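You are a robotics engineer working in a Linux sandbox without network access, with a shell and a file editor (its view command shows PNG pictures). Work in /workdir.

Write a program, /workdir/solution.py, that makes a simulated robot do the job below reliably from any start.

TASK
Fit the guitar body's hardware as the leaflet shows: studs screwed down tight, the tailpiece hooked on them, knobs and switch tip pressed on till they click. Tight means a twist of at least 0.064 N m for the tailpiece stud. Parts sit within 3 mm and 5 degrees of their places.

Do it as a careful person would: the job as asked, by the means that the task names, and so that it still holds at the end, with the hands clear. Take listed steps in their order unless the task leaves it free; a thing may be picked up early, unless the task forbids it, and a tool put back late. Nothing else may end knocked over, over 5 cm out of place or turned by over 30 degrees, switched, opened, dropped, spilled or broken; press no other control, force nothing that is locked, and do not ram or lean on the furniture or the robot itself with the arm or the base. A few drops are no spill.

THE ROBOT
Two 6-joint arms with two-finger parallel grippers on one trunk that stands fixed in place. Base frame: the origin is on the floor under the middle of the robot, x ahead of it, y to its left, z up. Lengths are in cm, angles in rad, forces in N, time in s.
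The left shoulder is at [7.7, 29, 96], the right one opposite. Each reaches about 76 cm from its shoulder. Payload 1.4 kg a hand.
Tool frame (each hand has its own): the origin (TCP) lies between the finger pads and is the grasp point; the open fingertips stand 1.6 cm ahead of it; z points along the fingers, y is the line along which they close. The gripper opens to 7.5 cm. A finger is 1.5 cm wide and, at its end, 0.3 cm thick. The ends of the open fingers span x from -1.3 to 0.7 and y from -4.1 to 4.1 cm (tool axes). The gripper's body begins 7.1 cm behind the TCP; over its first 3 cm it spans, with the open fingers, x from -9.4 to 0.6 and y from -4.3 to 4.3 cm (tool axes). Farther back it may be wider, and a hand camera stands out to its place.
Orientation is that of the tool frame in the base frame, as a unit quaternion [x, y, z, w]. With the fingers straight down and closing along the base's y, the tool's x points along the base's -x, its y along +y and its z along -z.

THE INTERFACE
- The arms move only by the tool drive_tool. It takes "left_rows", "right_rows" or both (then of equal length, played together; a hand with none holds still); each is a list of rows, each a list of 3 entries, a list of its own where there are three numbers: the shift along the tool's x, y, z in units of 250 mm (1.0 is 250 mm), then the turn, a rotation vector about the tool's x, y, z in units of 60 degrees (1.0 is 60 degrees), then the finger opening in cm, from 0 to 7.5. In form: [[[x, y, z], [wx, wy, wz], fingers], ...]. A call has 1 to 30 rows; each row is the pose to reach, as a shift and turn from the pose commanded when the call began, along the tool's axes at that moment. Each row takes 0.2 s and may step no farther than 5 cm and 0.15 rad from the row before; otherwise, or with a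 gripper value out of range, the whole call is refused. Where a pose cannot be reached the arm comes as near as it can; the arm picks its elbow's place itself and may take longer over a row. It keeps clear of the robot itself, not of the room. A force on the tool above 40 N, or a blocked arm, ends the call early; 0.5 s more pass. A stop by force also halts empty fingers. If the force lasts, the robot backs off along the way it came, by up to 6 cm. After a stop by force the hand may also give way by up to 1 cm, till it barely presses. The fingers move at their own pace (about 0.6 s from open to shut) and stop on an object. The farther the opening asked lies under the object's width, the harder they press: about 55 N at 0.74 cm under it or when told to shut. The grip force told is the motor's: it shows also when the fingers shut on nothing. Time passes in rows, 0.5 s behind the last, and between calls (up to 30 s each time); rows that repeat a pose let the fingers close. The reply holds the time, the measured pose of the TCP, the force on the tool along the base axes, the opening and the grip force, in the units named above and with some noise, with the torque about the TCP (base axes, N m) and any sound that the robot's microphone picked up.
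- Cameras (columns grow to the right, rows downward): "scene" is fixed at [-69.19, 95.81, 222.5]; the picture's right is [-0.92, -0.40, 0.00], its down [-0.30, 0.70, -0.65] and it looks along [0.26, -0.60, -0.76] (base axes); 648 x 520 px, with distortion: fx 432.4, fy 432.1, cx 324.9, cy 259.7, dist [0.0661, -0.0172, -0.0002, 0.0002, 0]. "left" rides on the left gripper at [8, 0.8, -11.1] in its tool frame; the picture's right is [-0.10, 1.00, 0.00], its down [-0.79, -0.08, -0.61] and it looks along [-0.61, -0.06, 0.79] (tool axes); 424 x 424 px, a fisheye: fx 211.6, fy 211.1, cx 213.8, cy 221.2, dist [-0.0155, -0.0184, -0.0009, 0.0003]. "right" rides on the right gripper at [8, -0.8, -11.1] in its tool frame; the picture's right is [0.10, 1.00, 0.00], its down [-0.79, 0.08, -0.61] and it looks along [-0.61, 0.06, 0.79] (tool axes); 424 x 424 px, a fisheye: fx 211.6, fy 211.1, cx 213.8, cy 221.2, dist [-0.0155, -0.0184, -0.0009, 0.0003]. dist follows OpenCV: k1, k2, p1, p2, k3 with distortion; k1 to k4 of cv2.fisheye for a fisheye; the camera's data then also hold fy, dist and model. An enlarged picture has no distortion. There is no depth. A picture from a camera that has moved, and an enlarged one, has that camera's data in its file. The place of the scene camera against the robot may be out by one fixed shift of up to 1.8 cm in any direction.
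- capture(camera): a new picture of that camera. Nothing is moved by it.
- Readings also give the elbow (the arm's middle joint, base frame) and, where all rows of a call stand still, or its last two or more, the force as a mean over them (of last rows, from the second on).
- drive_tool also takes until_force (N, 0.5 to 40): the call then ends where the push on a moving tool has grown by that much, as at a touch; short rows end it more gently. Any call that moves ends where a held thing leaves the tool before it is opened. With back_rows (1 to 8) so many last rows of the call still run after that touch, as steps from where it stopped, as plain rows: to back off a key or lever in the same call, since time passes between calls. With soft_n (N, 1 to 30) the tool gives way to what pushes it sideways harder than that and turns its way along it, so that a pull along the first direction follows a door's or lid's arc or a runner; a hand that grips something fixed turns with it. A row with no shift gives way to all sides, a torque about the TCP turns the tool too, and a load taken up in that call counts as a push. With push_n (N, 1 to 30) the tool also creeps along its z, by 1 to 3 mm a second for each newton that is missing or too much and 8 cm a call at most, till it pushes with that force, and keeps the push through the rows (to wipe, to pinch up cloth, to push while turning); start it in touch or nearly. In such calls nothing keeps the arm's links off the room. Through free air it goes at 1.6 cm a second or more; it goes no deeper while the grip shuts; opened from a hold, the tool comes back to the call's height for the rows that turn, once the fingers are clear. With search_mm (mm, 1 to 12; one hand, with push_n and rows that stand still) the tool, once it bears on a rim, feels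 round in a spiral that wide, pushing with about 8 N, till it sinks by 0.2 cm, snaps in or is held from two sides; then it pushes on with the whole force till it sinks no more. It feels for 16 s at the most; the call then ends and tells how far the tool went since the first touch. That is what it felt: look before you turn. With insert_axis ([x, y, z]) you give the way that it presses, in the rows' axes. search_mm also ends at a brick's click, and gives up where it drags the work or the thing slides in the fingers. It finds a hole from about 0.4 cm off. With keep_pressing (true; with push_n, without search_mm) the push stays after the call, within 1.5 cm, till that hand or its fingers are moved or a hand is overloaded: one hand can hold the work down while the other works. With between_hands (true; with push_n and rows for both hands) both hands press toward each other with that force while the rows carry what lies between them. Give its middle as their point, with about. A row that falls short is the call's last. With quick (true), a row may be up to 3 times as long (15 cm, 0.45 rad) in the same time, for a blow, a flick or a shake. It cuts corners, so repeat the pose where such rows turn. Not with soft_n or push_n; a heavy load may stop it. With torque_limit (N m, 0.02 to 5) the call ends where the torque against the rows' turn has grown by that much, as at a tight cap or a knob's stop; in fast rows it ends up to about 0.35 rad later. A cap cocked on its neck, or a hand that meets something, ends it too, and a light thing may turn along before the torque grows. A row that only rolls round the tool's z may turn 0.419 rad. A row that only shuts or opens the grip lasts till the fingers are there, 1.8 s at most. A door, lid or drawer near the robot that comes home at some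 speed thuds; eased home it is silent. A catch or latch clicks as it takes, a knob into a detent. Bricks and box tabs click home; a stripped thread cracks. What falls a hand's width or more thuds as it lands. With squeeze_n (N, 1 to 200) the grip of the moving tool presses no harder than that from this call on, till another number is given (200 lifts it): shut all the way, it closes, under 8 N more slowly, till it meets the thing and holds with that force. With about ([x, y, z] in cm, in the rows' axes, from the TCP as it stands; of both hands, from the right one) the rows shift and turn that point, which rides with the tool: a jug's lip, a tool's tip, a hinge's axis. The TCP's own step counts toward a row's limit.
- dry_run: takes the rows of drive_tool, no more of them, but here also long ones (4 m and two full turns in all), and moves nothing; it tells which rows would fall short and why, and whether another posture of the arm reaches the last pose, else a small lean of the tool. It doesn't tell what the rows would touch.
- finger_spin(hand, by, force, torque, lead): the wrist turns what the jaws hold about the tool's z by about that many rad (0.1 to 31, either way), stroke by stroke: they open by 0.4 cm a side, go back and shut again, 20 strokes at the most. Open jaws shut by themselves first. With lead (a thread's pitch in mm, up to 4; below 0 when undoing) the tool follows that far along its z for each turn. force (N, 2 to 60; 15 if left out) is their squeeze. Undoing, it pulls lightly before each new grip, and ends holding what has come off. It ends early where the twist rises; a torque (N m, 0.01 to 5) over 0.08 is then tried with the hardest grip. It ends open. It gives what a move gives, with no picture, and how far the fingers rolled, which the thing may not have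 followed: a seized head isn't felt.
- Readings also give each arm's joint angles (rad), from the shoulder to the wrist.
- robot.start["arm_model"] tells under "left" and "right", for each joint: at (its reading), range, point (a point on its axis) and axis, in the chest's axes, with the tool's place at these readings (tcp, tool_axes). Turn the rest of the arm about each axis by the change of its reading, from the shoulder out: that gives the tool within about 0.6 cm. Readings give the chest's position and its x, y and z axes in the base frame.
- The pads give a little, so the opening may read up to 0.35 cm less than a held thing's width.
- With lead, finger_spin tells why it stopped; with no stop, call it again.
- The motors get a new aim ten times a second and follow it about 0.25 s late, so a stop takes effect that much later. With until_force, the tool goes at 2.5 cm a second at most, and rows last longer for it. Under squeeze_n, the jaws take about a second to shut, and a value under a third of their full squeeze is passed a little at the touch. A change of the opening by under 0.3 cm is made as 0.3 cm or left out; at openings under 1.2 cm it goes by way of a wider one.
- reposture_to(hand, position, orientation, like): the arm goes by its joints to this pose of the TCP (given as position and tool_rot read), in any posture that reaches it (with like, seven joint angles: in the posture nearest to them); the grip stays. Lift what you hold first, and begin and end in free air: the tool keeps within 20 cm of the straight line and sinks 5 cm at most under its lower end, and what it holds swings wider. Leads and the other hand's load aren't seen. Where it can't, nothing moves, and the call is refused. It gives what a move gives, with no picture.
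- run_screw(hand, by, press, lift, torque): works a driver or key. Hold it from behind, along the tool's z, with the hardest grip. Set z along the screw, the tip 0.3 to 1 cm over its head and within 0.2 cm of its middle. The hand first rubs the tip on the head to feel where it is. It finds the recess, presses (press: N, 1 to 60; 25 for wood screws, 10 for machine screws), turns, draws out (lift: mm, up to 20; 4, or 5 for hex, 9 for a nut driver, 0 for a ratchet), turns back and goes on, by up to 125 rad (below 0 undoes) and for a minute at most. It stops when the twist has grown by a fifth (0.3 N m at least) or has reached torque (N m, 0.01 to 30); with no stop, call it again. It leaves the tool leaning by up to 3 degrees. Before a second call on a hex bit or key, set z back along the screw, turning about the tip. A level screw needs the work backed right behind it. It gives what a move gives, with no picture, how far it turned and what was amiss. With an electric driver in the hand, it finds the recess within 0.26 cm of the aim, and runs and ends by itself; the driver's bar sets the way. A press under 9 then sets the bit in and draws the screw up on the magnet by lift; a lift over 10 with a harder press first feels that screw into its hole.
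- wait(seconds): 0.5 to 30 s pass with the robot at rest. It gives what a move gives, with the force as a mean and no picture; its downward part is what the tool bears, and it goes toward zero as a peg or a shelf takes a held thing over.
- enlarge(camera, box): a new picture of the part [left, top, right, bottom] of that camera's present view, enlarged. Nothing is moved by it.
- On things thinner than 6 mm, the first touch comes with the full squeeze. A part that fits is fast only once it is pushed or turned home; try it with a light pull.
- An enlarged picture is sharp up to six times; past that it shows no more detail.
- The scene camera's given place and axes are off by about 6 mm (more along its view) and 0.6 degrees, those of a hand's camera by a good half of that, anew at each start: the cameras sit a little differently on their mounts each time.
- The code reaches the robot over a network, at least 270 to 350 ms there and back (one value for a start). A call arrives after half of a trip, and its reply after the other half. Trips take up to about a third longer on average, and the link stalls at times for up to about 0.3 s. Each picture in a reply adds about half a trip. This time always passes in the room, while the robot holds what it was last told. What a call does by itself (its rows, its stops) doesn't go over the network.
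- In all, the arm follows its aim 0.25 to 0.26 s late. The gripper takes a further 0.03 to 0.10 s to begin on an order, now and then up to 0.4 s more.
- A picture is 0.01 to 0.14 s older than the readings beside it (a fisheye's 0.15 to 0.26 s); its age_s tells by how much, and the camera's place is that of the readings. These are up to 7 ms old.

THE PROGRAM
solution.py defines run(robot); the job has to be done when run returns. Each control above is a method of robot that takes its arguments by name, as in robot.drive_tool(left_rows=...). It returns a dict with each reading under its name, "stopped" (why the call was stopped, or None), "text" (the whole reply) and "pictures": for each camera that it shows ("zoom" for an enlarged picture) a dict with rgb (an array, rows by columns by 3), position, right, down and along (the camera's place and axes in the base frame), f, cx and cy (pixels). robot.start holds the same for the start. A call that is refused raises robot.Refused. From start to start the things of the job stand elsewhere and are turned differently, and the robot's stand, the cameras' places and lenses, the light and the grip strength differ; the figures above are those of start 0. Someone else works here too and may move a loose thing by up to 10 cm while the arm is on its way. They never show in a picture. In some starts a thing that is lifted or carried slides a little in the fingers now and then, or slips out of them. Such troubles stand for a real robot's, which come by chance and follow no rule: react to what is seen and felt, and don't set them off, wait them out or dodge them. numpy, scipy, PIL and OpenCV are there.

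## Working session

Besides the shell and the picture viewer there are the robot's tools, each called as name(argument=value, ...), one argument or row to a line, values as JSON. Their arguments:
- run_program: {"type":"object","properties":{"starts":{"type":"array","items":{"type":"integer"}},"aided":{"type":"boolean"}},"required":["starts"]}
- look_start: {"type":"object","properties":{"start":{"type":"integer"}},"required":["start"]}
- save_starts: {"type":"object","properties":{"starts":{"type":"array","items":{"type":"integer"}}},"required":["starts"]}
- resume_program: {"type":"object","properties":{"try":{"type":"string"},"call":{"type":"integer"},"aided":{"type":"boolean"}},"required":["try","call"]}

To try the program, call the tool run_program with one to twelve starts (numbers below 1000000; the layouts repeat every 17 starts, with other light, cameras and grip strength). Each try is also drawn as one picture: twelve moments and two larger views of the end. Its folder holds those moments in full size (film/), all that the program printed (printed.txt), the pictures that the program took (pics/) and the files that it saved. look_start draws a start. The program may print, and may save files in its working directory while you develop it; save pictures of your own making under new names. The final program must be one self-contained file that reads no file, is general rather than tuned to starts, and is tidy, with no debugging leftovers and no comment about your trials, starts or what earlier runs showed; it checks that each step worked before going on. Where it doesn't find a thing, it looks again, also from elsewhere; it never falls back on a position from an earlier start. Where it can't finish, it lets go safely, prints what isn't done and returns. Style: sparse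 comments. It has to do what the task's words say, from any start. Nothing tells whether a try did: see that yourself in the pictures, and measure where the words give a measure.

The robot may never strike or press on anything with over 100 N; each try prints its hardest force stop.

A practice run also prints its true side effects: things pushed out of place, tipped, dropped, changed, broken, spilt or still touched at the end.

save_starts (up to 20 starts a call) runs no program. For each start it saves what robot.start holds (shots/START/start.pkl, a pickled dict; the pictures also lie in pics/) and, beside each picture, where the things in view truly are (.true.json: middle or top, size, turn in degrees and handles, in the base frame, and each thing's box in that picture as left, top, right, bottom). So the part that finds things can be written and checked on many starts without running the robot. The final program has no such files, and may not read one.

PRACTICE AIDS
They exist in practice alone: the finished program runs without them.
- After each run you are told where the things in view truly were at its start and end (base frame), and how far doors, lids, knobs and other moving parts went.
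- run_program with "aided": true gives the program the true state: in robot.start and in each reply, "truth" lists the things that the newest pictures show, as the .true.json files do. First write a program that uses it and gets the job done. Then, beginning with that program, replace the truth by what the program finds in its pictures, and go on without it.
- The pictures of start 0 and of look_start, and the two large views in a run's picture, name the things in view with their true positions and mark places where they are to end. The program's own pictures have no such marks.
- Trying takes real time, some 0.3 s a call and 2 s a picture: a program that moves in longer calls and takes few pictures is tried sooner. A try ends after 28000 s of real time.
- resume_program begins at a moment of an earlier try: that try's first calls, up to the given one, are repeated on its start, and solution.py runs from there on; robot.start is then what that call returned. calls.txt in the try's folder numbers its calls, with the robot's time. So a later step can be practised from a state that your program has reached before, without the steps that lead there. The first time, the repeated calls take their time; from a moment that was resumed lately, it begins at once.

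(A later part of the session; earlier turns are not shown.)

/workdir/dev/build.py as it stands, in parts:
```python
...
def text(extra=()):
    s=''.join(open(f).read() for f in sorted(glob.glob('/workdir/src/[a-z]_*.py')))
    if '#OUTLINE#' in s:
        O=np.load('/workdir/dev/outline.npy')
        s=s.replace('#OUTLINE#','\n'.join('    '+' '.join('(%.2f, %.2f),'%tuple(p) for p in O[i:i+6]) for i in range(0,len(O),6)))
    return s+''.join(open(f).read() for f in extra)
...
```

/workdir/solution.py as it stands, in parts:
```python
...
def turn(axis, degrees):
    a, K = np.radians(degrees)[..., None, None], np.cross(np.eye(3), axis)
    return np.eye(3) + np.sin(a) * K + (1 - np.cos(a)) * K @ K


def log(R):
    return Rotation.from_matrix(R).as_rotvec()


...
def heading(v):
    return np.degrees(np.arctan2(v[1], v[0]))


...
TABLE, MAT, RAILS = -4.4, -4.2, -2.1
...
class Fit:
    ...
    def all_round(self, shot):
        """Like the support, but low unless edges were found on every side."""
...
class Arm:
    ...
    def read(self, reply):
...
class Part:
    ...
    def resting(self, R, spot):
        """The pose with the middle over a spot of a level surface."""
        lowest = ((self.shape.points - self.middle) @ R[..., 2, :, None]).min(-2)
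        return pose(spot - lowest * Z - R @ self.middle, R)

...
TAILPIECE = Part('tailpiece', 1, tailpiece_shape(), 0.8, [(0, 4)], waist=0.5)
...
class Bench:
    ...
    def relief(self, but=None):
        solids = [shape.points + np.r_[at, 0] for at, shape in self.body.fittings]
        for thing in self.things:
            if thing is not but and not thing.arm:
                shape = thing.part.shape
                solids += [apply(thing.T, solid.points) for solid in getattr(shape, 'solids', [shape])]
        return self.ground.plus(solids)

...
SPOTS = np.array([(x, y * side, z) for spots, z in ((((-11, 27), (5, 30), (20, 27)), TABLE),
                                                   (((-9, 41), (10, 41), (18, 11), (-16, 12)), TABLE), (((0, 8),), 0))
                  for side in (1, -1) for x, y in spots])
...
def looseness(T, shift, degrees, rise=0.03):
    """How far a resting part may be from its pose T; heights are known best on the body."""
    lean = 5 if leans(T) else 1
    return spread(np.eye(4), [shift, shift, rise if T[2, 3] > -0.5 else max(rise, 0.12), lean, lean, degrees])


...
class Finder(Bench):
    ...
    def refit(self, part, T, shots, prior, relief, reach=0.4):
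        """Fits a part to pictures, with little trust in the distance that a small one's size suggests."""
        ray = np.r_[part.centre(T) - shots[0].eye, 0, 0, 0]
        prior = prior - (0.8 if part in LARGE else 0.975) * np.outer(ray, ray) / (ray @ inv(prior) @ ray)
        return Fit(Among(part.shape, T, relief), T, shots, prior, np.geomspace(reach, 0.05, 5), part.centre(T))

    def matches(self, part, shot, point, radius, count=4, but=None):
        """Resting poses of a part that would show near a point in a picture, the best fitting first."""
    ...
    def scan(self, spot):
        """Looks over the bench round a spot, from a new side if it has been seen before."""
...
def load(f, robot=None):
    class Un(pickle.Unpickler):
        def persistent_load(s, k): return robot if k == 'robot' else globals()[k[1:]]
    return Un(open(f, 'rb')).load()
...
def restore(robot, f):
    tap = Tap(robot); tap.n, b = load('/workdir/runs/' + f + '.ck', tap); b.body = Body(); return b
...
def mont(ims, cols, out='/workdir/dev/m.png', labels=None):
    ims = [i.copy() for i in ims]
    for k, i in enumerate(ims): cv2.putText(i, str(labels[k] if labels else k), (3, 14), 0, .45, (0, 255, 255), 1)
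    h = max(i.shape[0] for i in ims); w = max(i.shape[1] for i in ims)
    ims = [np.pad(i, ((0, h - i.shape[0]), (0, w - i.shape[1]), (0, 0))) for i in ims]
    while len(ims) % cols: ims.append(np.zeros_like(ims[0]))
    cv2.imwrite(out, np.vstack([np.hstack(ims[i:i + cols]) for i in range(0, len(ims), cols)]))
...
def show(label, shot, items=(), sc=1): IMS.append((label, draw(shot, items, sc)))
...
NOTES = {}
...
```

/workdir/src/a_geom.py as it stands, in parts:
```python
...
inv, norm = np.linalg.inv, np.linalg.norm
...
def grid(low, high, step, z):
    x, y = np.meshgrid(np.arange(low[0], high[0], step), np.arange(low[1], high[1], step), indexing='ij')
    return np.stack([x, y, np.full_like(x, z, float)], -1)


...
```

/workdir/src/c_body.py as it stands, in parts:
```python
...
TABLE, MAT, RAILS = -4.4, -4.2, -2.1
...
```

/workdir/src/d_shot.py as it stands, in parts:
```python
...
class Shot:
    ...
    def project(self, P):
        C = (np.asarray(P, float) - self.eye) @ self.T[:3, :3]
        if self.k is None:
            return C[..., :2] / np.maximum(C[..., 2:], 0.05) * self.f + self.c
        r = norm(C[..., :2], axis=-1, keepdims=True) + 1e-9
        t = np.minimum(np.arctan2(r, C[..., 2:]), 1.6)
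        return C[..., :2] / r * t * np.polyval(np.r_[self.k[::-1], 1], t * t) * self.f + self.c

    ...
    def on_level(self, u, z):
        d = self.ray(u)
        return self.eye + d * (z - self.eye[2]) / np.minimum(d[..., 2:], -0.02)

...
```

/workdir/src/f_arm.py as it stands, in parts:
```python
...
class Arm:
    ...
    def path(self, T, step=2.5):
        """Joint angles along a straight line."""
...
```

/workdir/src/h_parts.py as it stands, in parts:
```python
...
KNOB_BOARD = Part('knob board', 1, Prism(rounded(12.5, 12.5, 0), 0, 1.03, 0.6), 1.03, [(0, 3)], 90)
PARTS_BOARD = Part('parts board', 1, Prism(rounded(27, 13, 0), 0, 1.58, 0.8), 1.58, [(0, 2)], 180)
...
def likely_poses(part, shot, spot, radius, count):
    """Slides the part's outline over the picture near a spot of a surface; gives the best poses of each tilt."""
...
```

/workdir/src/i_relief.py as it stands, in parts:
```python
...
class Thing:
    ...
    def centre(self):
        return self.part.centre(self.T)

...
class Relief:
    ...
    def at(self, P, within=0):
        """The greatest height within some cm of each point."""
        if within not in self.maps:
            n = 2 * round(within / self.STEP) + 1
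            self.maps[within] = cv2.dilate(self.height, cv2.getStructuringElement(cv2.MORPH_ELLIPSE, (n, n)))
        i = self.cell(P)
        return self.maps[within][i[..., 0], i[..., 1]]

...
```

View /tmp/m.png

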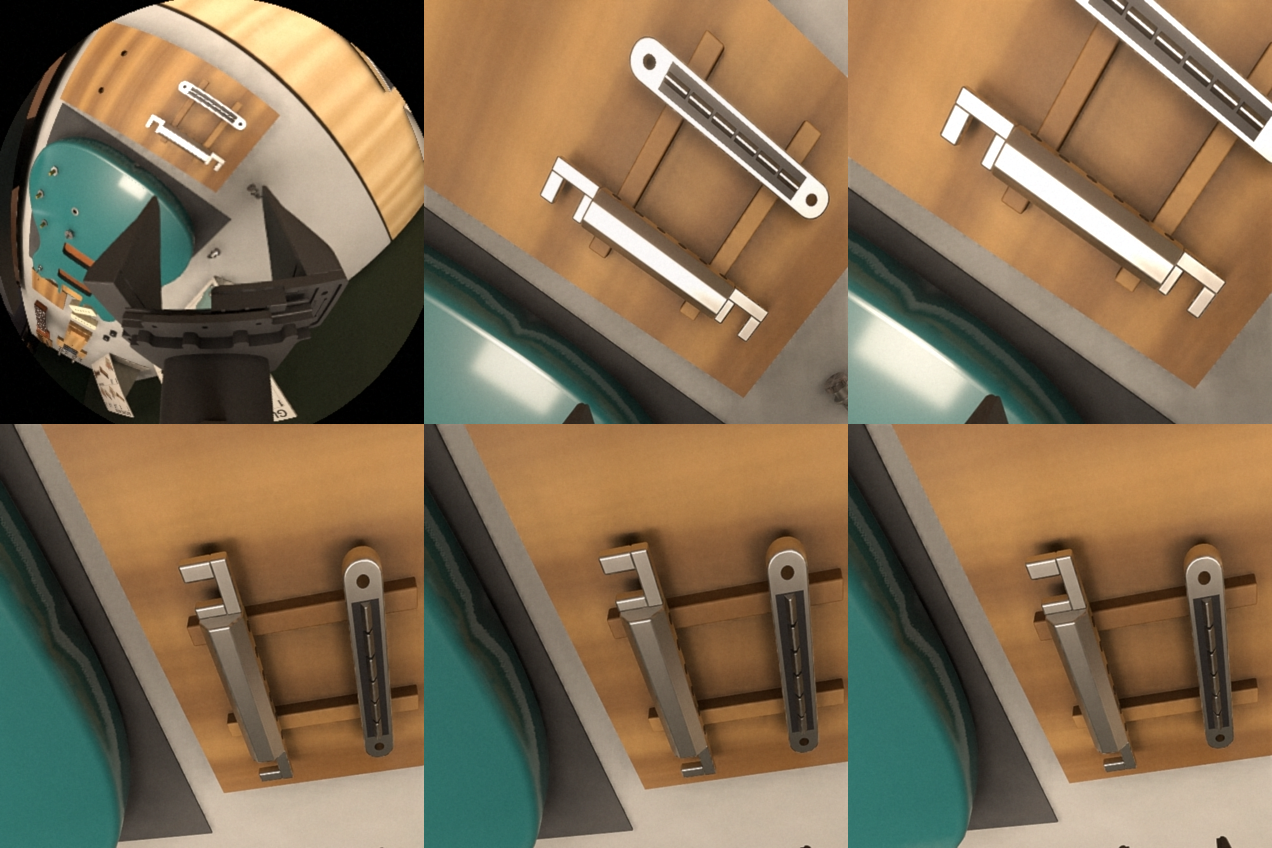

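```bash
cd /workdir; cat > /tmp/t6.py <<'E'
import sys,numpy as np,cv2
G={'__name__':'s'}; exec(open('/workdir/solution.py').read(),G); globals().update({k:v for k,v in G.items() if not k.startswith('__')})
st,L=load('/workdir/runs/086_start139/log.pkl')
class End(BaseException): pass
class R:
    start=st; n=0
    class Refused(Exception): pass
    def __getattr__(s,name):
        def call(**kw):
            if s.n>=len(L): raise End
            n,k,r=L[s.n]; s.n+=1; assert n==name,(s.n,n,name); return r
        return call
r=R(); b=restore(r,'086_start139/c0'); r.n=b.robot.n
def lead(b,close,point,part,score,T):
    print('lead',np.round(point,1),part.name,round(float(score),2))
    if part is TAILPIECE:
        print([ (t['name'],t.get('centre'),t.get('turn')) for t in b.robot.truth if 'tail' in t['name'] or 'board' in t['name']])
        for cnt in (4,10):
            f=b.matches(part,close,point,1.4,cnt)
            print(cnt,[(round(float(s),2),np.round(part.centre(T),2),int(heading(T[:3,0]))) for s,T in f])
        for s,T in f[:3]: show('%.2f'%s,close,[(part.shape,T)],1.5)
        for z in (RAILS,):
          for h in (3,183):
            U=part.resting(turn(Z,h),np.r_[3.85,25.6,z])
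            fit=b.refit(part,U,[close],looseness(U,.3,8),b.relief())
            print(h,fit.all_round(close),fit.support,part.centre(fit.T),heading(fit.T[:3,0]))
            show('%d'%h,close,[(part.shape,fit.T)],1.5)
NOTES['lead']=lead
b.scan(SPOTS[1])
mont([i[1] for i in G['IMS']],3,'/tmp/m.png',[i[0] for i in G['IMS']])
E
python3 /tmp/t6.py; grep -n "RAILS" src/*.py | head -3; cat src/i_relief.py
```

```text
      sight l 0.68 n=386 [-0.09  0.03 -0.03 -0.01 -0.02  0.14]
lead [ 4.4 24.  -3.3] pickup -0.03
lead [ 4.8 32.6  1.1] pickup 0.0
lead [ 3.9 25.6 -1.3] tailpiece 0.44
[('tailpiece', [38.4, 28.6, 77.0], None), ('tailpiece stud', [49.9, 28.5, 74.6], None), ('tailpiece stud', [52.4, 16.3, 74.6], None), ('parts board', [31.7, 31.0, 75.1], None), ('knob board', [26.5, -26.5, 74.8], None)]
4 [(0.44, array([ 3.84, 25.64, -1.36]), -176), (0.35, array([ 4.  , 25.43, -2.25]), 3), (0.23, array([ 4.03, 25.42, -2.28]), -176)]
10 [(0.44, array([ 3.84, 25.64, -1.36]), -176), (0.35, array([ 4.  , 25.43, -2.25]), 3), (0.23, array([ 4.03, 25.42, -2.28]), -176)]
3 0.5918201392956951 0.5744430804989306 [ 3.835 25.654 -1.34 ] 3.1482834916601306
183 0.4391180107110765 0.4194906353048423 [ 3.838 25.639 -1.354] -176.8584757503926
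lead [ 3.6 31.1 -1.5] bridge 0.81
lead [ 8.  34.5 -2.4] switch tip 0.21
lead [ 6.  27.2 -2.4] switch tip 0.42
lead [ 1.6 28.1 -2.4] stud 0.37
lead [ 3.6 28.4 -2.4] knob 0.09
src/c_body.py:3:TABLE, MAT, RAILS = -4.4, -4.2, -2.1
src/k_find.py:77:            for top in (z, RAILS) if railed and z == TABLE + PARTS_BOARD.brow else (z,):
src/k_find.py:92:                afloat = abs(z - RAILS) > 0.1
# ---------------------------------------------------------------- room to move

class Thing:
    """A part somewhere on the bench, or in a hand that holds it at the pose G."""

    def __init__(self, part, T, score=0):
        self.part, self.score, self.arm, self.fitted, self.home = part, score, None, False, None
        self.G, self.taken, self.width, self.sound, self.T = None, None, 0, False, T
        self.clicked, self.failures, self.eyes, self.shunned, self.twists = False, 0, [], [], []

    @property
    def T(self):
        return self.arm.tool @ self.G if self.arm else self.place

    @T.setter
    def T(self, T):
        self.place = T
        if self.arm:
            self.G = inv(self.arm.tool) @ T

    @property
    def centre(self):
        return self.part.centre(self.T)

    @property
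    def points(self):
        return apply(self.T, self.part.shape.points)

    def near(self, point, margin):
        return norm(np.maximum(abs(apply(inv(self.T), point) - self.part.middle) - self.part.size / 2, 0)) < margin


class Relief:
    """A height map of the bench. The leaflet rises behind it, and other work may lie at its ends."""

    LOW, STEP = np.array([-40, -64]), 0.1

    def __init__(self, height, free=np.zeros(3)):
        self.height, self.free, self.maps = height, free, {}

    @classmethod
    def bare(cls, body):
        P = grid(cls.LOW, -cls.LOW, cls.STEP, 0)
        height = np.where(body.covers(P), 0, np.where((abs(P[..., :2]) < [16, 20]).all(-1), MAT, TABLE))
        return cls(height.astype(np.float32))

    def plus(self, solids):
        other = Relief(self.height.copy(), self.free)
        for points in solids:
            for z in np.unique(np.ceil(points[:, 2] * 10 - 0.2) / 10):
                hull = cv2.convexHull(self.cell(points[points[:, 2] > z - 0.081])[:, ::-1].astype(np.int32))
                x, y, w, h = cv2.boundingRect(hull)
                part = other.height[y:y + h, x:x + w]
                mask = cv2.fillConvexPoly(np.zeros((h, w), np.uint8), hull - [x, y], 1) > 0
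                part[mask] = np.maximum(part[mask], z)
        return other

    def cluttered(self, free):
        """With the unknown at the bench's ends, and the leaflet as near as it can be, given a free spot."""
        clutter = np.ones(self.height.shape, np.uint8)
        clutter[:, self.cell(np.array([0, -40]))[1]:self.cell(np.array([0, 42]))[1]] = 0
        cv2.circle(clutter, self.cell(free)[::-1].tolist(), round(6 / self.STEP), 0, -1)
        return Relief(np.where(clutter, np.maximum(self.height, TABLE + 3), self.height), free)

    def cell(self, P):
        return np.clip(np.round((P[..., :2] - self.LOW) / self.STEP).astype(int), 0, np.array(self.height.shape) - 1)

    def at(self, P, within=0):
        """The greatest height within some cm of each point."""
        if within not in self.maps:
            n = 2 * round(within / self.STEP) + 1
            self.maps[within] = cv2.dilate(self.height, cv2.getStructuringElement(cv2.MORPH_ELLIPSE, (n, n)))
        i = self.cell(P)
        return self.maps[within][i[..., 0], i[..., 1]]

    def clearance(self, P, within):
        x, y = self.free[:2]
        foot = np.where(P[..., 1] * np.sign(y) > abs(y) - 5, max(18, x + 3.5), 18)
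        leaflet = np.minimum(TABLE + 1.8 * (P[..., 0] + within - foot), 23)
        return P[..., 2] - np.maximum(self.at(P, within), leaflet)

    def hides(self, P, eye):
        points = P[..., None, :] + unit(eye - P)[..., None, :] * np.geomspace(0.1, 7, 14)[:, None]
        return (self.at(points) > points[..., 2] + 0.08).any(-1)


class Among:
    """A shape at about the pose T, without the edges that its surroundings hide."""

    def __init__(self, shape, T, relief):
        self.shape, self.T, self.relief = shape, T, relief

    def edges(self, eye):
        samples = self.shape.edges(eye)
        return samples[~self.relief.hides(apply(self.T, samples[:, 0]), apply(self.T, eye))]


def pinch(value, least, enough):
    """A cost that is infinite under the least value, one at it and nothing from enough on."""
    return np.where(value < least, np.inf, np.clip((enough - value) / (enough - least), 0, 1) ** 2)


def facing(yaw, tilt, roll=0):
    """With a tilt below zero the fingers point along the heading yaw, above zero against it."""
    return turn(Z, yaw) @ turn(X, roll) @ turn(Y, tilt) @ DOWN


def spread(T, deviations):
    """A covariance in outer axes from deviations (cm, degrees) along the axes of a pose."""
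    R = np.kron(np.eye(2), T[:3, :3])
    return R @ np.diag(np.r_[deviations[:3], np.radians(deviations[3:])] ** 2) @ R.T
```

View /tmp/m.png

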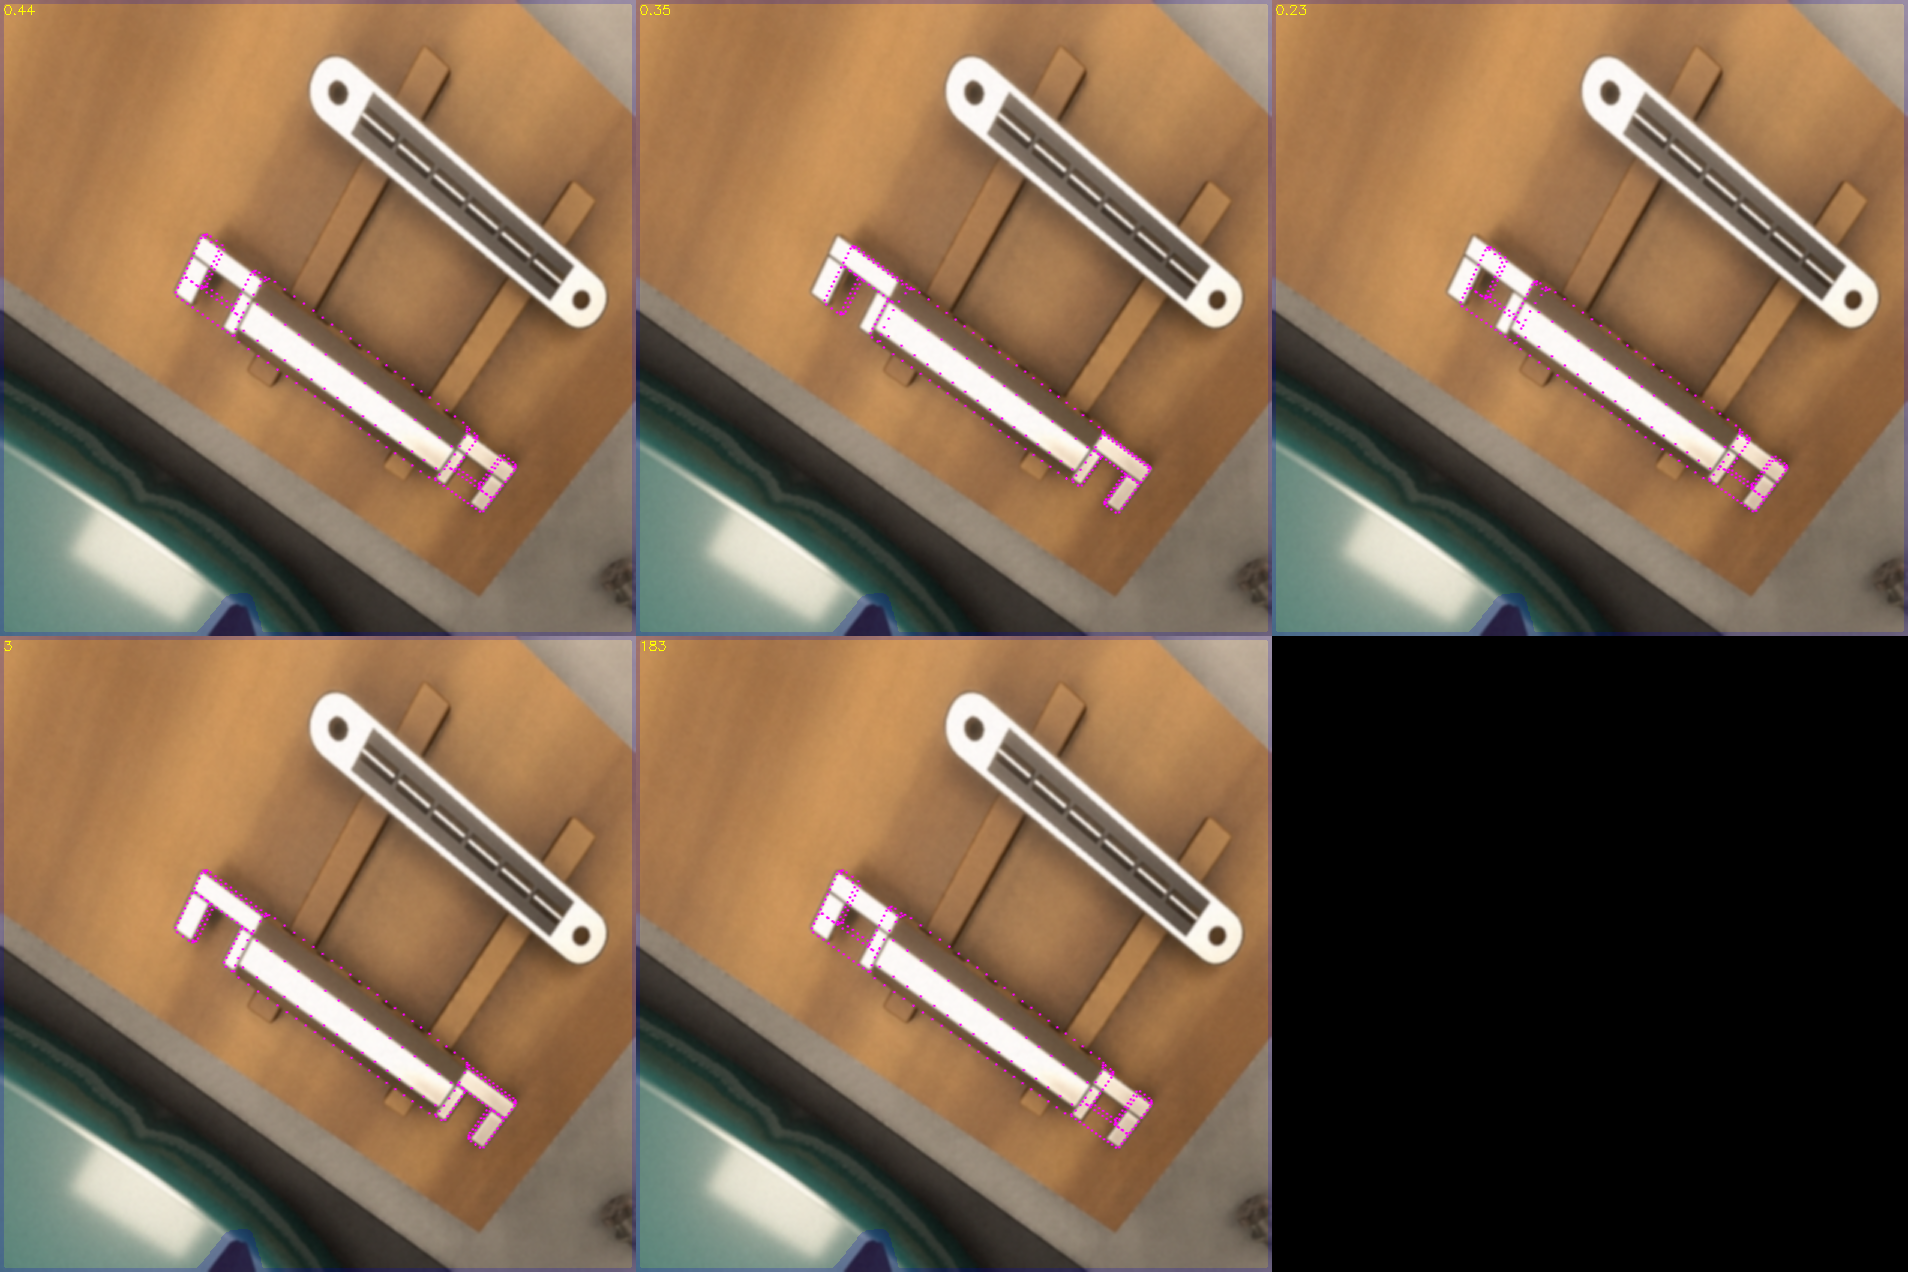

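```bash
cd /workdir; cat src/a_geom.py; grep -n "gap(" src/*.py | cut -c1-170
```

```text
"""Fits the hardware of a guitar body with two soft arms and their hand cameras.

Everything is planned in the body's frame (cm): z is up and zero on the body's top face,
y runs from the neck to the tail.
"""
import copy
import re
from contextlib import suppress

import cv2
import numpy as np
from scipy.interpolate import CubicSpline
from scipy.spatial.transform import Rotation

inv, norm = np.linalg.inv, np.linalg.norm
X, Y, Z = np.eye(3)
DOWN = np.diag([-1.0, 1.0, -1.0])


class Trouble(Exception):
    """A step went wrong and may be tried again."""


class Hopeless(Exception):
    """A step can't be done."""


# ---------------------------------------------------------------- geometry

def rot(v):
    return cv2.Rodrigues(np.asarray(v, float))[0]


def turn(axis, degrees):
    a, K = np.radians(degrees)[..., None, None], np.cross(np.eye(3), axis)
    return np.eye(3) + np.sin(a) * K + (1 - np.cos(a)) * K @ K


def log(R):
    return Rotation.from_matrix(R).as_rotvec()


def unit(v):
    v = np.asarray(v, float)
    return v / np.maximum(norm(v, axis=-1, keepdims=True), 1e-12)


def pose(p=(0, 0, 0), R=np.eye(3)):
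    T = np.zeros(np.broadcast_shapes(np.shape(p)[:-1], R.shape[:-2]) + (4, 4))
    T[..., :3, :3], T[..., :3, 3], T[..., 3, 3] = R, p, 1
    return T


def raised(T, height):
    return pose(np.multiply.outer(height, Z)) @ T


def apply(T, P):
    return np.asarray(P, float) @ T[:3, :3].T + T[:3, 3]


def placed(T, points):
    """The same points under each of many poses."""
    return points @ np.swapaxes(T[..., :3, :3], -1, -2) + T[..., None, :3, 3]


def moved(T, x, pivot=None):
    """T shifted by x[:3] and turned by x[3:] about the pivot, both in outer axes."""
    c = T[:3, 3] if pivot is None else pivot
    R = rot(x[3:])
    return pose(c + R @ (T[:3, 3] - c) + x[:3], R @ T[:3, :3])


def gap(A, B):
    """The shift and turn that take pose A to pose B."""
    return np.r_[B[:3, 3] - A[:3, 3], log(B[:3, :3] @ A[:3, :3].T)]


def swing(a, b):
    """The smallest rotation that takes direction a to direction b."""
    c = np.cross(a, b)
    if norm(c) < 1e-9:
        return np.eye(3) if np.dot(a, b) > 0 else rot(np.pi * unit(np.cross(a, [1, 2, 3])))
    return rot(unit(c) * np.arctan2(norm(c), np.dot(a, b)))


def angle(a, b):
    return np.degrees(np.arccos(np.clip((unit(a) * unit(b)).sum(-1), -1, 1)))


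def heading(v):
    return np.degrees(np.arctan2(v[1], v[0]))


def level(degrees):
    return turn(Z, degrees) @ X


def grid(low, high, step, z):
    x, y = np.meshgrid(np.arange(low[0], high[0], step), np.arange(low[1], high[1], step), indexing='ij')
    return np.stack([x, y, np.full_like(x, z, float)], -1)


def combinations(*values):
    return [v.ravel() for v in np.meshgrid(*values, indexing='ij')]


src/a_geom.py:74:def gap(A, B):
src/d_shot.py:126:        x, self.T = np.r_[apply(T @ inv(mean), pivot) - pivot, gap(mean, T)[3:]], T
src/e_chain.py:138:                r = gap(guess, seen)
src/e_chain.py:143:        self.bias, self.bias_at = self.NOISE @ weight @ gap(self.model(q, way)[0], T), q
src/e_chain.py:148:            step = np.linalg.lstsq(J, gap(guess, T), rcond=None)[0]
src/f_arm.py:81:            d = gap(self.chain.tool(steps[-1]), self.chain.tool(aim))
src/f_arm.py:143:        d, path = gap(here, T), [self.q]
src/f_arm.py:162:            error, J = scale @ gap(here, T), scale @ J
src/h_parts.py:103:            if len(kept) < count and all(norm(gap(T, U) * [1, 1, 1, 4, 4, 4]) > 1 for U in kept):
src/m_work.py:11:    error = gap(goal, part.nearest(T, goal))
src/m_work.py:132:        if norm(gap(G, thing.G) * [1, 1, 1, 3, 3, 3]) > 0.5:
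src/m_work.py:215:                reply = arm.push(raised(H, np.clip(gap(H, arm.tool)[2], -0.6, 0)), -force * Z, point)
```

```bash
cd /workdir; cat > /tmp/t7.py <<'E'
exec(open('/tmp/t6.py').read().split("def lead(")[0])
def lead(b,close,point,part,score,T):
    if part is TAILPIECE:
        floor=b.floor()
        for z in (TABLE, TABLE + KNOB_BOARD.brow, TABLE + PARTS_BOARD.brow, 0):
          for top in (z, RAILS) if z == TABLE + PARTS_BOARD.brow else (z,):
            spot = close.on_level(close.project(point), top + part.brow) - part.brow * Z
            ok=(abs(floor.at(grid(spot - 1.9, spot + 1.9, 0.4, 0)) - z) < 0.25).any()
            print(z,top,ok,spot)
            if ok:
                for U in likely_poses(part,close,spot,1.4,8):
                    fit=b.refit(part,U,[close],looseness(U,.3,8),b.relief())
                    print('    ',np.round(part.centre(U),2),round(heading(U[:3,0])),'->',np.round(part.centre(fit.T),2),round(heading(fit.T[:3,0])),'%.2f'%fit.all_round(close))
        raise SystemExit
NOTES['lead']=lead
b.scan(SPOTS[1])
E
python3 /tmp/t7.py
```

```text
      sight l 0.68 n=386 [-0.09  0.03 -0.03 -0.01 -0.02  0.14]
-4.4 -4.4 False [ 3.91  25.118 -4.4  ]
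-3.37 -3.37 False [ 3.9   25.355 -3.37 ]
-2.8200000000000003 -2.8200000000000003 True [ 3.894 25.482 -2.82 ]
     [ 4.12 25.25 -2.14] 4 -> [ 4.   25.45 -2.17] 3 0.44
     [ 4.12 25.25 -2.14] -176 -> [ 4.01 25.43 -2.22] -176 0.33
     [ 3.43 25.48 -2.14] 172 -> [ 3.46 25.51 -2.13] 175 0.13
     [ 4.12 25.94 -2.14] -156 -> [ 4.1  25.9  -2.16] -159 0.09
     [ 5.27 26.4  -2.14] 88 -> [ 5.46 26.56 -2.22] 89 0.10
     [ 5.27 26.4  -2.14] -92 -> [ 5.19 26.57 -2.18] -94 0.08
     [ 3.89 25.48 -2.14] 20 -> [ 3.84 25.48 -2.14] 17 0.11
     [ 3.66 25.48 -2.14] -12 -> [ 3.78 25.53 -2.12] -10 0.11
-2.8200000000000003 -2.1 True [ 3.887 25.647 -2.1  ]
     [ 4.12 26.11 -1.43] 4 -> [ 4.12 26.18 -1.45] 3 0.13
     [ 3.66 25.42 -1.43] -176 -> [ 3.84 25.64 -1.36] -177 0.44
     [ 3.66 25.42 -1.43] -8 -> [ 3.84 25.41 -1.44] -7 0.15
     [ 3.89 26.11 -1.43] -152 -> [ 3.78 26.08 -1.4 ] -152 0.07
     [ 3.43 26.57 -1.43] -164 -> [ 3.62 26.48 -1.42] -166 0.10
     [ 3.89 25.65 -1.43] 20 -> [ 3.85 25.62 -1.41] 17 0.12
     [ 3.66 25.42 -1.43] 164 -> [ 3.82 25.4  -1.43] 166 0.11
     [ 5.27 26.34 -1.43] -96 -> [ 5.28 26.22 -1.41] -96 0.08
0 0 False [ 3.866 26.131  0.   ]
```

```bash
cd /workdir; cat > /tmp/t8.py <<'E'
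import glob,json,numpy as np,re,os
P=np.array([38.4,28.6,77.0])
out=[]
last=None
for f in sorted(glob.glob('/workdir/runs/085_start139/pics/*.json'),key=lambda f:int(os.path.basename(f).split('_')[0])):
    p=json.load(open(f)); n=os.path.basename(f)[:-5]
    if 'position' not in p or 'scene' in n: continue
    d=P-np.array(p['position']); r=np.linalg.norm(d); a=np.degrees(np.arccos(d@np.array(p['along'])/r))
    if 'zoom' not in n:
        last=(n,round(r),round(a)); 
        if a<40 and r<45: print('\n',last,end=' ')
    elif r<45 and np.tan(np.radians(a))*r<4 and a<60: print((n[:-5],'off %.1f'%(np.tan(np.radians(a))*r),'span %.1f'%(424/p['f']*r)),end=' ')
E
python3 /tmp/t8.py; head -c 600 runs/085_start139/calls.txt; sed -n 130,230p src/j_bench.py; grep -n "def picture" -A25 src/f_arm.py
```

```text
 ('000_left', 44, 32) 
 ('021_left', 36, 20) 
 ('024_left', 29, 10) 
 ('033_left', 24, 23) 
 ('058_right', 40, 20) 
 ('113_left', 34, 12) 
 ('115_left', 29, 37) 
 ('306_left', 41, 17) 
 ('309_left', 30, 24) 
 ('401_left', 27, 20) 
 ('408_left', 23, 15) 
 ('466_left', 41, 17) 
 ('469_left', 32, 22) 
 ('552_left', 30, 38) 
 ('561_left', 27, 18) 
 ('567_left', 27, 35) 
 ('573_left', 38, 24) 
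 ('581_left', 35, 21) 
 ('608_left', 24, 28) 
 ('618_left', 31, 31) 
 ('625_left', 25, 20) 1 3.9 s drive_tool
2 5.3 s drive_tool
3 9.1 s drive_tool
4 9.4 s capture
5 13.0 s drive_tool
6 13.3 s capture
7 13.8 s enlarge
8 14.3 s enlarge
9 17.9 s drive_tool
10 18.2 s capture
11 24.3 s drive_tool
12 24.6 s capture
13 28.9 s drive_tool
14 29.2 s capture
15 33.9 s drive_tool
16 34.2 s capture
17 39.4 s drive_tool
18 39.8 s capture
19 43.1 s enlarge
20 44.3 s enlarge
21 45.5 s enlarge
22 46.7 s enlarge
23 47.8 s enlarge
24 52.1 s drive_tool
25 52.5 s capture
26 53.5 s enlarge
27 54.1 s enlarge
28 56.4 s enlarge
29 58.2 s enlarge
30 58.9 s enlarge
31 59.6 s enlarge
32 60.8 s enlarge
33 62.3        """Corrects the arm's calibration, and the pictures' poses, by the edges of the body and the mat."""
        tool, (marks, masked) = arm.tool, self.landmarks(shots)
        fit = self.align(Sketch(self.body.edges, marks), masked, arm.cal.doubt(arm.q, arm.way), tool[:3, 3])
        note('sight', arm, fit, masked)
        if fit.support < 0.35:
            self.blind += len(fit.hits) > 100
            return False
        arm.cal.learn(arm.q, arm.way, inv(fit.T) @ tool, fit.info)
        self.blind = 0
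        for shot in shots:
            shot.T = arm.camera
        return True

    def find_body(self, arm):
        side = 1 if arm is self.left else -1
        for x, y in ((37, 9), (31, 4), (43, 18), (26, -2), (30, 20)):
            q = arm.chain.postures(pose([x, y * side, 96], facing(5 - 40 * side, -4)))
            arm.follow(np.linspace(arm.q, q, 2 + int(abs(q - arm.q).max() / 0.08))[1:])
            shot = arm.picture()
            share, T = body_in(shot, self.body)
            if share > 0.3:
                arm.cal.restart(inv(T) @ arm.cal.base)
                if not self.other(arm).cal.sightings:
                    self.other(arm).cal.restart(arm.cal.base)
                shot.T = arm.camera
                if self.sight(arm, [shot]):
                    return
        raise Trouble('the body is not in sight')

    def find_fingers(self, arm):
        """Finds where the camera truly sits on the hand."""
        tool = arm.tool
        shots = [arm.picture(apply(tool, [0, side * 3.9, 0.3]), 4.2, fingers=False) for side in (-1, 1)]
        fit = Fit(Fingers(arm.width), tool, shots, [0.5, 0.3, 0.6] + [0.005] * 3, np.geomspace(0.7, 0.03, 8),
                  arm.camera[:3, 3], lambda shot: -100 * np.log(shot.rgb[..., 1] + 10))
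        note('fingers', arm, fit, shots)
        if fit.support > 0.5:
            arm.mount = inv(fit.T) @ tool @ arm.mount
            arm.cal.sightings = [(q, way, T @ inv(tool) @ fit.T, W) for q, way, T, W in arm.cal.sightings]
            arm.cal.learn(*arm.cal.sightings[-1])
        return fit.support > 0.5

    def calibrate(self, arm):
        if not arm.held:
            arm.jaws(7.5)
        self.find_body(arm)
        side, found = 1 if arm is self.left else -1, bool(arm.held)
        for p, yaw, tilt in (([-4, 2, 9], -40, -12), ([-6, 6 * side, 5], -70, -20), ([-3, 5 * side, 6], 10, -35),
                             ([-9, 4 * side, 5], -20, 10), ([-8, 8 * side, 6], 30, -25)):
            H = pose(p, facing(yaw * side, tilt))
            q = arm.cal.postures(H)
            if arm.chain.room(q) > 0.1 and arm.chain.apart(q, Fingers(7.5).points()) > 4:
                self.travel(arm, H, 3)
                self.view(arm)
                found = found or self.find_fingers(arm)

    def shift(self, D):
        """Moves the mat and what lies beside the body, which stay behind when the body is pushed."""
        self.body.mat = carried(D, self.body.mat)
        for thing in self.things:
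            if not thing.arm and thing.centre[2] < -1:
                thing.T = D @ thing.T

    def slippage(self, arm, shot):
        """The shift and turn of the body over the mat that a picture shows."""
        pivot, (marks, masked), doubt = arm.tool[:3, 3], self.landmarks([shot]), arm.cal.doubt(arm.q, arm.way)
        mat = Fit(Sketch(self.body.mat_edges), np.eye(4), masked, doubt, np.geomspace(0.5, 0.08, 4), pivot)
        play = spread(np.eye(4), [0.5, 0.5, 0, 0, 0, 1.5]) @ lever(pivot).T
        doubt = inv(mat.info + inv(doubt)) + arm.cal.NOISE + lever(pivot) @ play
        top = self.align(Sketch(self.body.own_edges, marks), masked, doubt, pivot, mat.T)
        note('trace', self, top, mat, play @ inv(doubt) @ top.x)
        return play @ inv(doubt) @ top.x * (top.support > 0.35 and len(top.hits) > 200 and mat.support > 0.6)

    def trace(self, arm):
        """Looks from above whether the work has pushed the body, and makes up for it."""
        eyes = []
        for _ in range(3):
            self.travel(arm, self.viewpoint(arm, np.zeros(3), 30, 14, eyes))
            eyes.append(arm.camera[:3, 3])
            slip = self.slippage(arm, arm.picture())
            if norm(slip[:2]) + 14 * abs(slip[5]) < 0.2:
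                return
            D = inv(moved(np.eye(4), slip))
            self.shift(D)
            for each in self.arms:
                each.cal.shift(D)

    def reorient(self, arm):
        """Finds the body anew after it has been lost from sight."""
        self.travel(arm, raised(arm.tool, 5))
        q, before = arm.q, arm.tool
        for each in self.arms:
            each.cal.restart(each.cal.base)
        self.calibrate(arm)
        D = arm.cal.predict(q, 0)[0] @ inv(before)
        self.shift(pose(D[:3, 3] * [1, 1, 0], turn(Z, heading(D[:3, 0]))))


201:    def picture(self, at=None, span=3.0, fingers=True):
202-        """The whole view, or the part of it that is span cm wide about a point."""
203-        if at is None:
204-            picture = self.call('capture', camera=self.side)['pictures'][self.side]
205-        else:
206-            whole = Shot(self.lens, self.camera)
207-            half = np.clip(whole.scale(at) * span / 2, 12, 130)
208-            u = np.clip(whole.project(at), half, whole.size - half)
209-            box = [int(round(v)) for v in np.r_[u - half, u + half]]
210-            picture = self.call('enlarge', camera=self.side, box=box)['pictures']['zoom']
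211-        shot = Shot(picture, self.camera)
212-        for hull in Fingers(self.width).hulls() if fingers else ():
213-            shot.block(apply(self.tool, hull), 3)
214-        return shot
215-
216-
```

```bash
cd /workdir; cat > /tmp/t9.py <<'E'
import glob,os
from PIL import Image,ImageDraw
fs={int(os.path.basename(f).split('_')[0]):f for f in glob.glob('/workdir/runs/085_start139/pics/*.png')}
rows=[]
for w in (33,401,408,469,561,608,625):
    r=[w]+[n for n in range(w+1,w+14) if n in fs]
    k=[i for i,n in enumerate(r) if i and 'zoom' not in fs[n]]
    rows.append((r[:k[0]] if k else r)[:8])
S=230
W=Image.new('RGB',(S*8,S*len(rows))); d=ImageDraw.Draw(W)
for i,r in enumerate(rows):
    for j,n in enumerate(r):
        W.paste(Image.open(fs[n]).convert('RGB').resize((S,S)),(S*j,S*i)); d.text((S*j+3,S*i+3),str(n),fill=(0,255,255))
W.save('/tmp/m.png')
E
python3 /tmp/t9.py; cat runs/085_start139/pics/609_zoom.json; cat runs/085_start139/pics/608_left.json
```

```text
{"position": [24.19, 32.88, 95.83], "right": [0.093, 0.9944, 0.0503], "down": [0.4208, -0.085, 0.9032], "along": [0.9024, -0.0629, -0.4263], "f": 503.6, "cx": 343.0, "cy": 503.9, "age_s": 0.257}{"position": [24.19, 32.88, 95.83], "right": [0.0929, 0.9944, 0.0504], "down": [0.4207, -0.085, 0.9032], "along": [0.9024, -0.0628, -0.4262], "f": 211.6, "cx": 213.8, "cy": 221.2, "fy": 211.1, "dist": [-0.0155, -0.0184, -0.0009, 0.0003], "model": "fisheye", "age_s": 0.232}
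```

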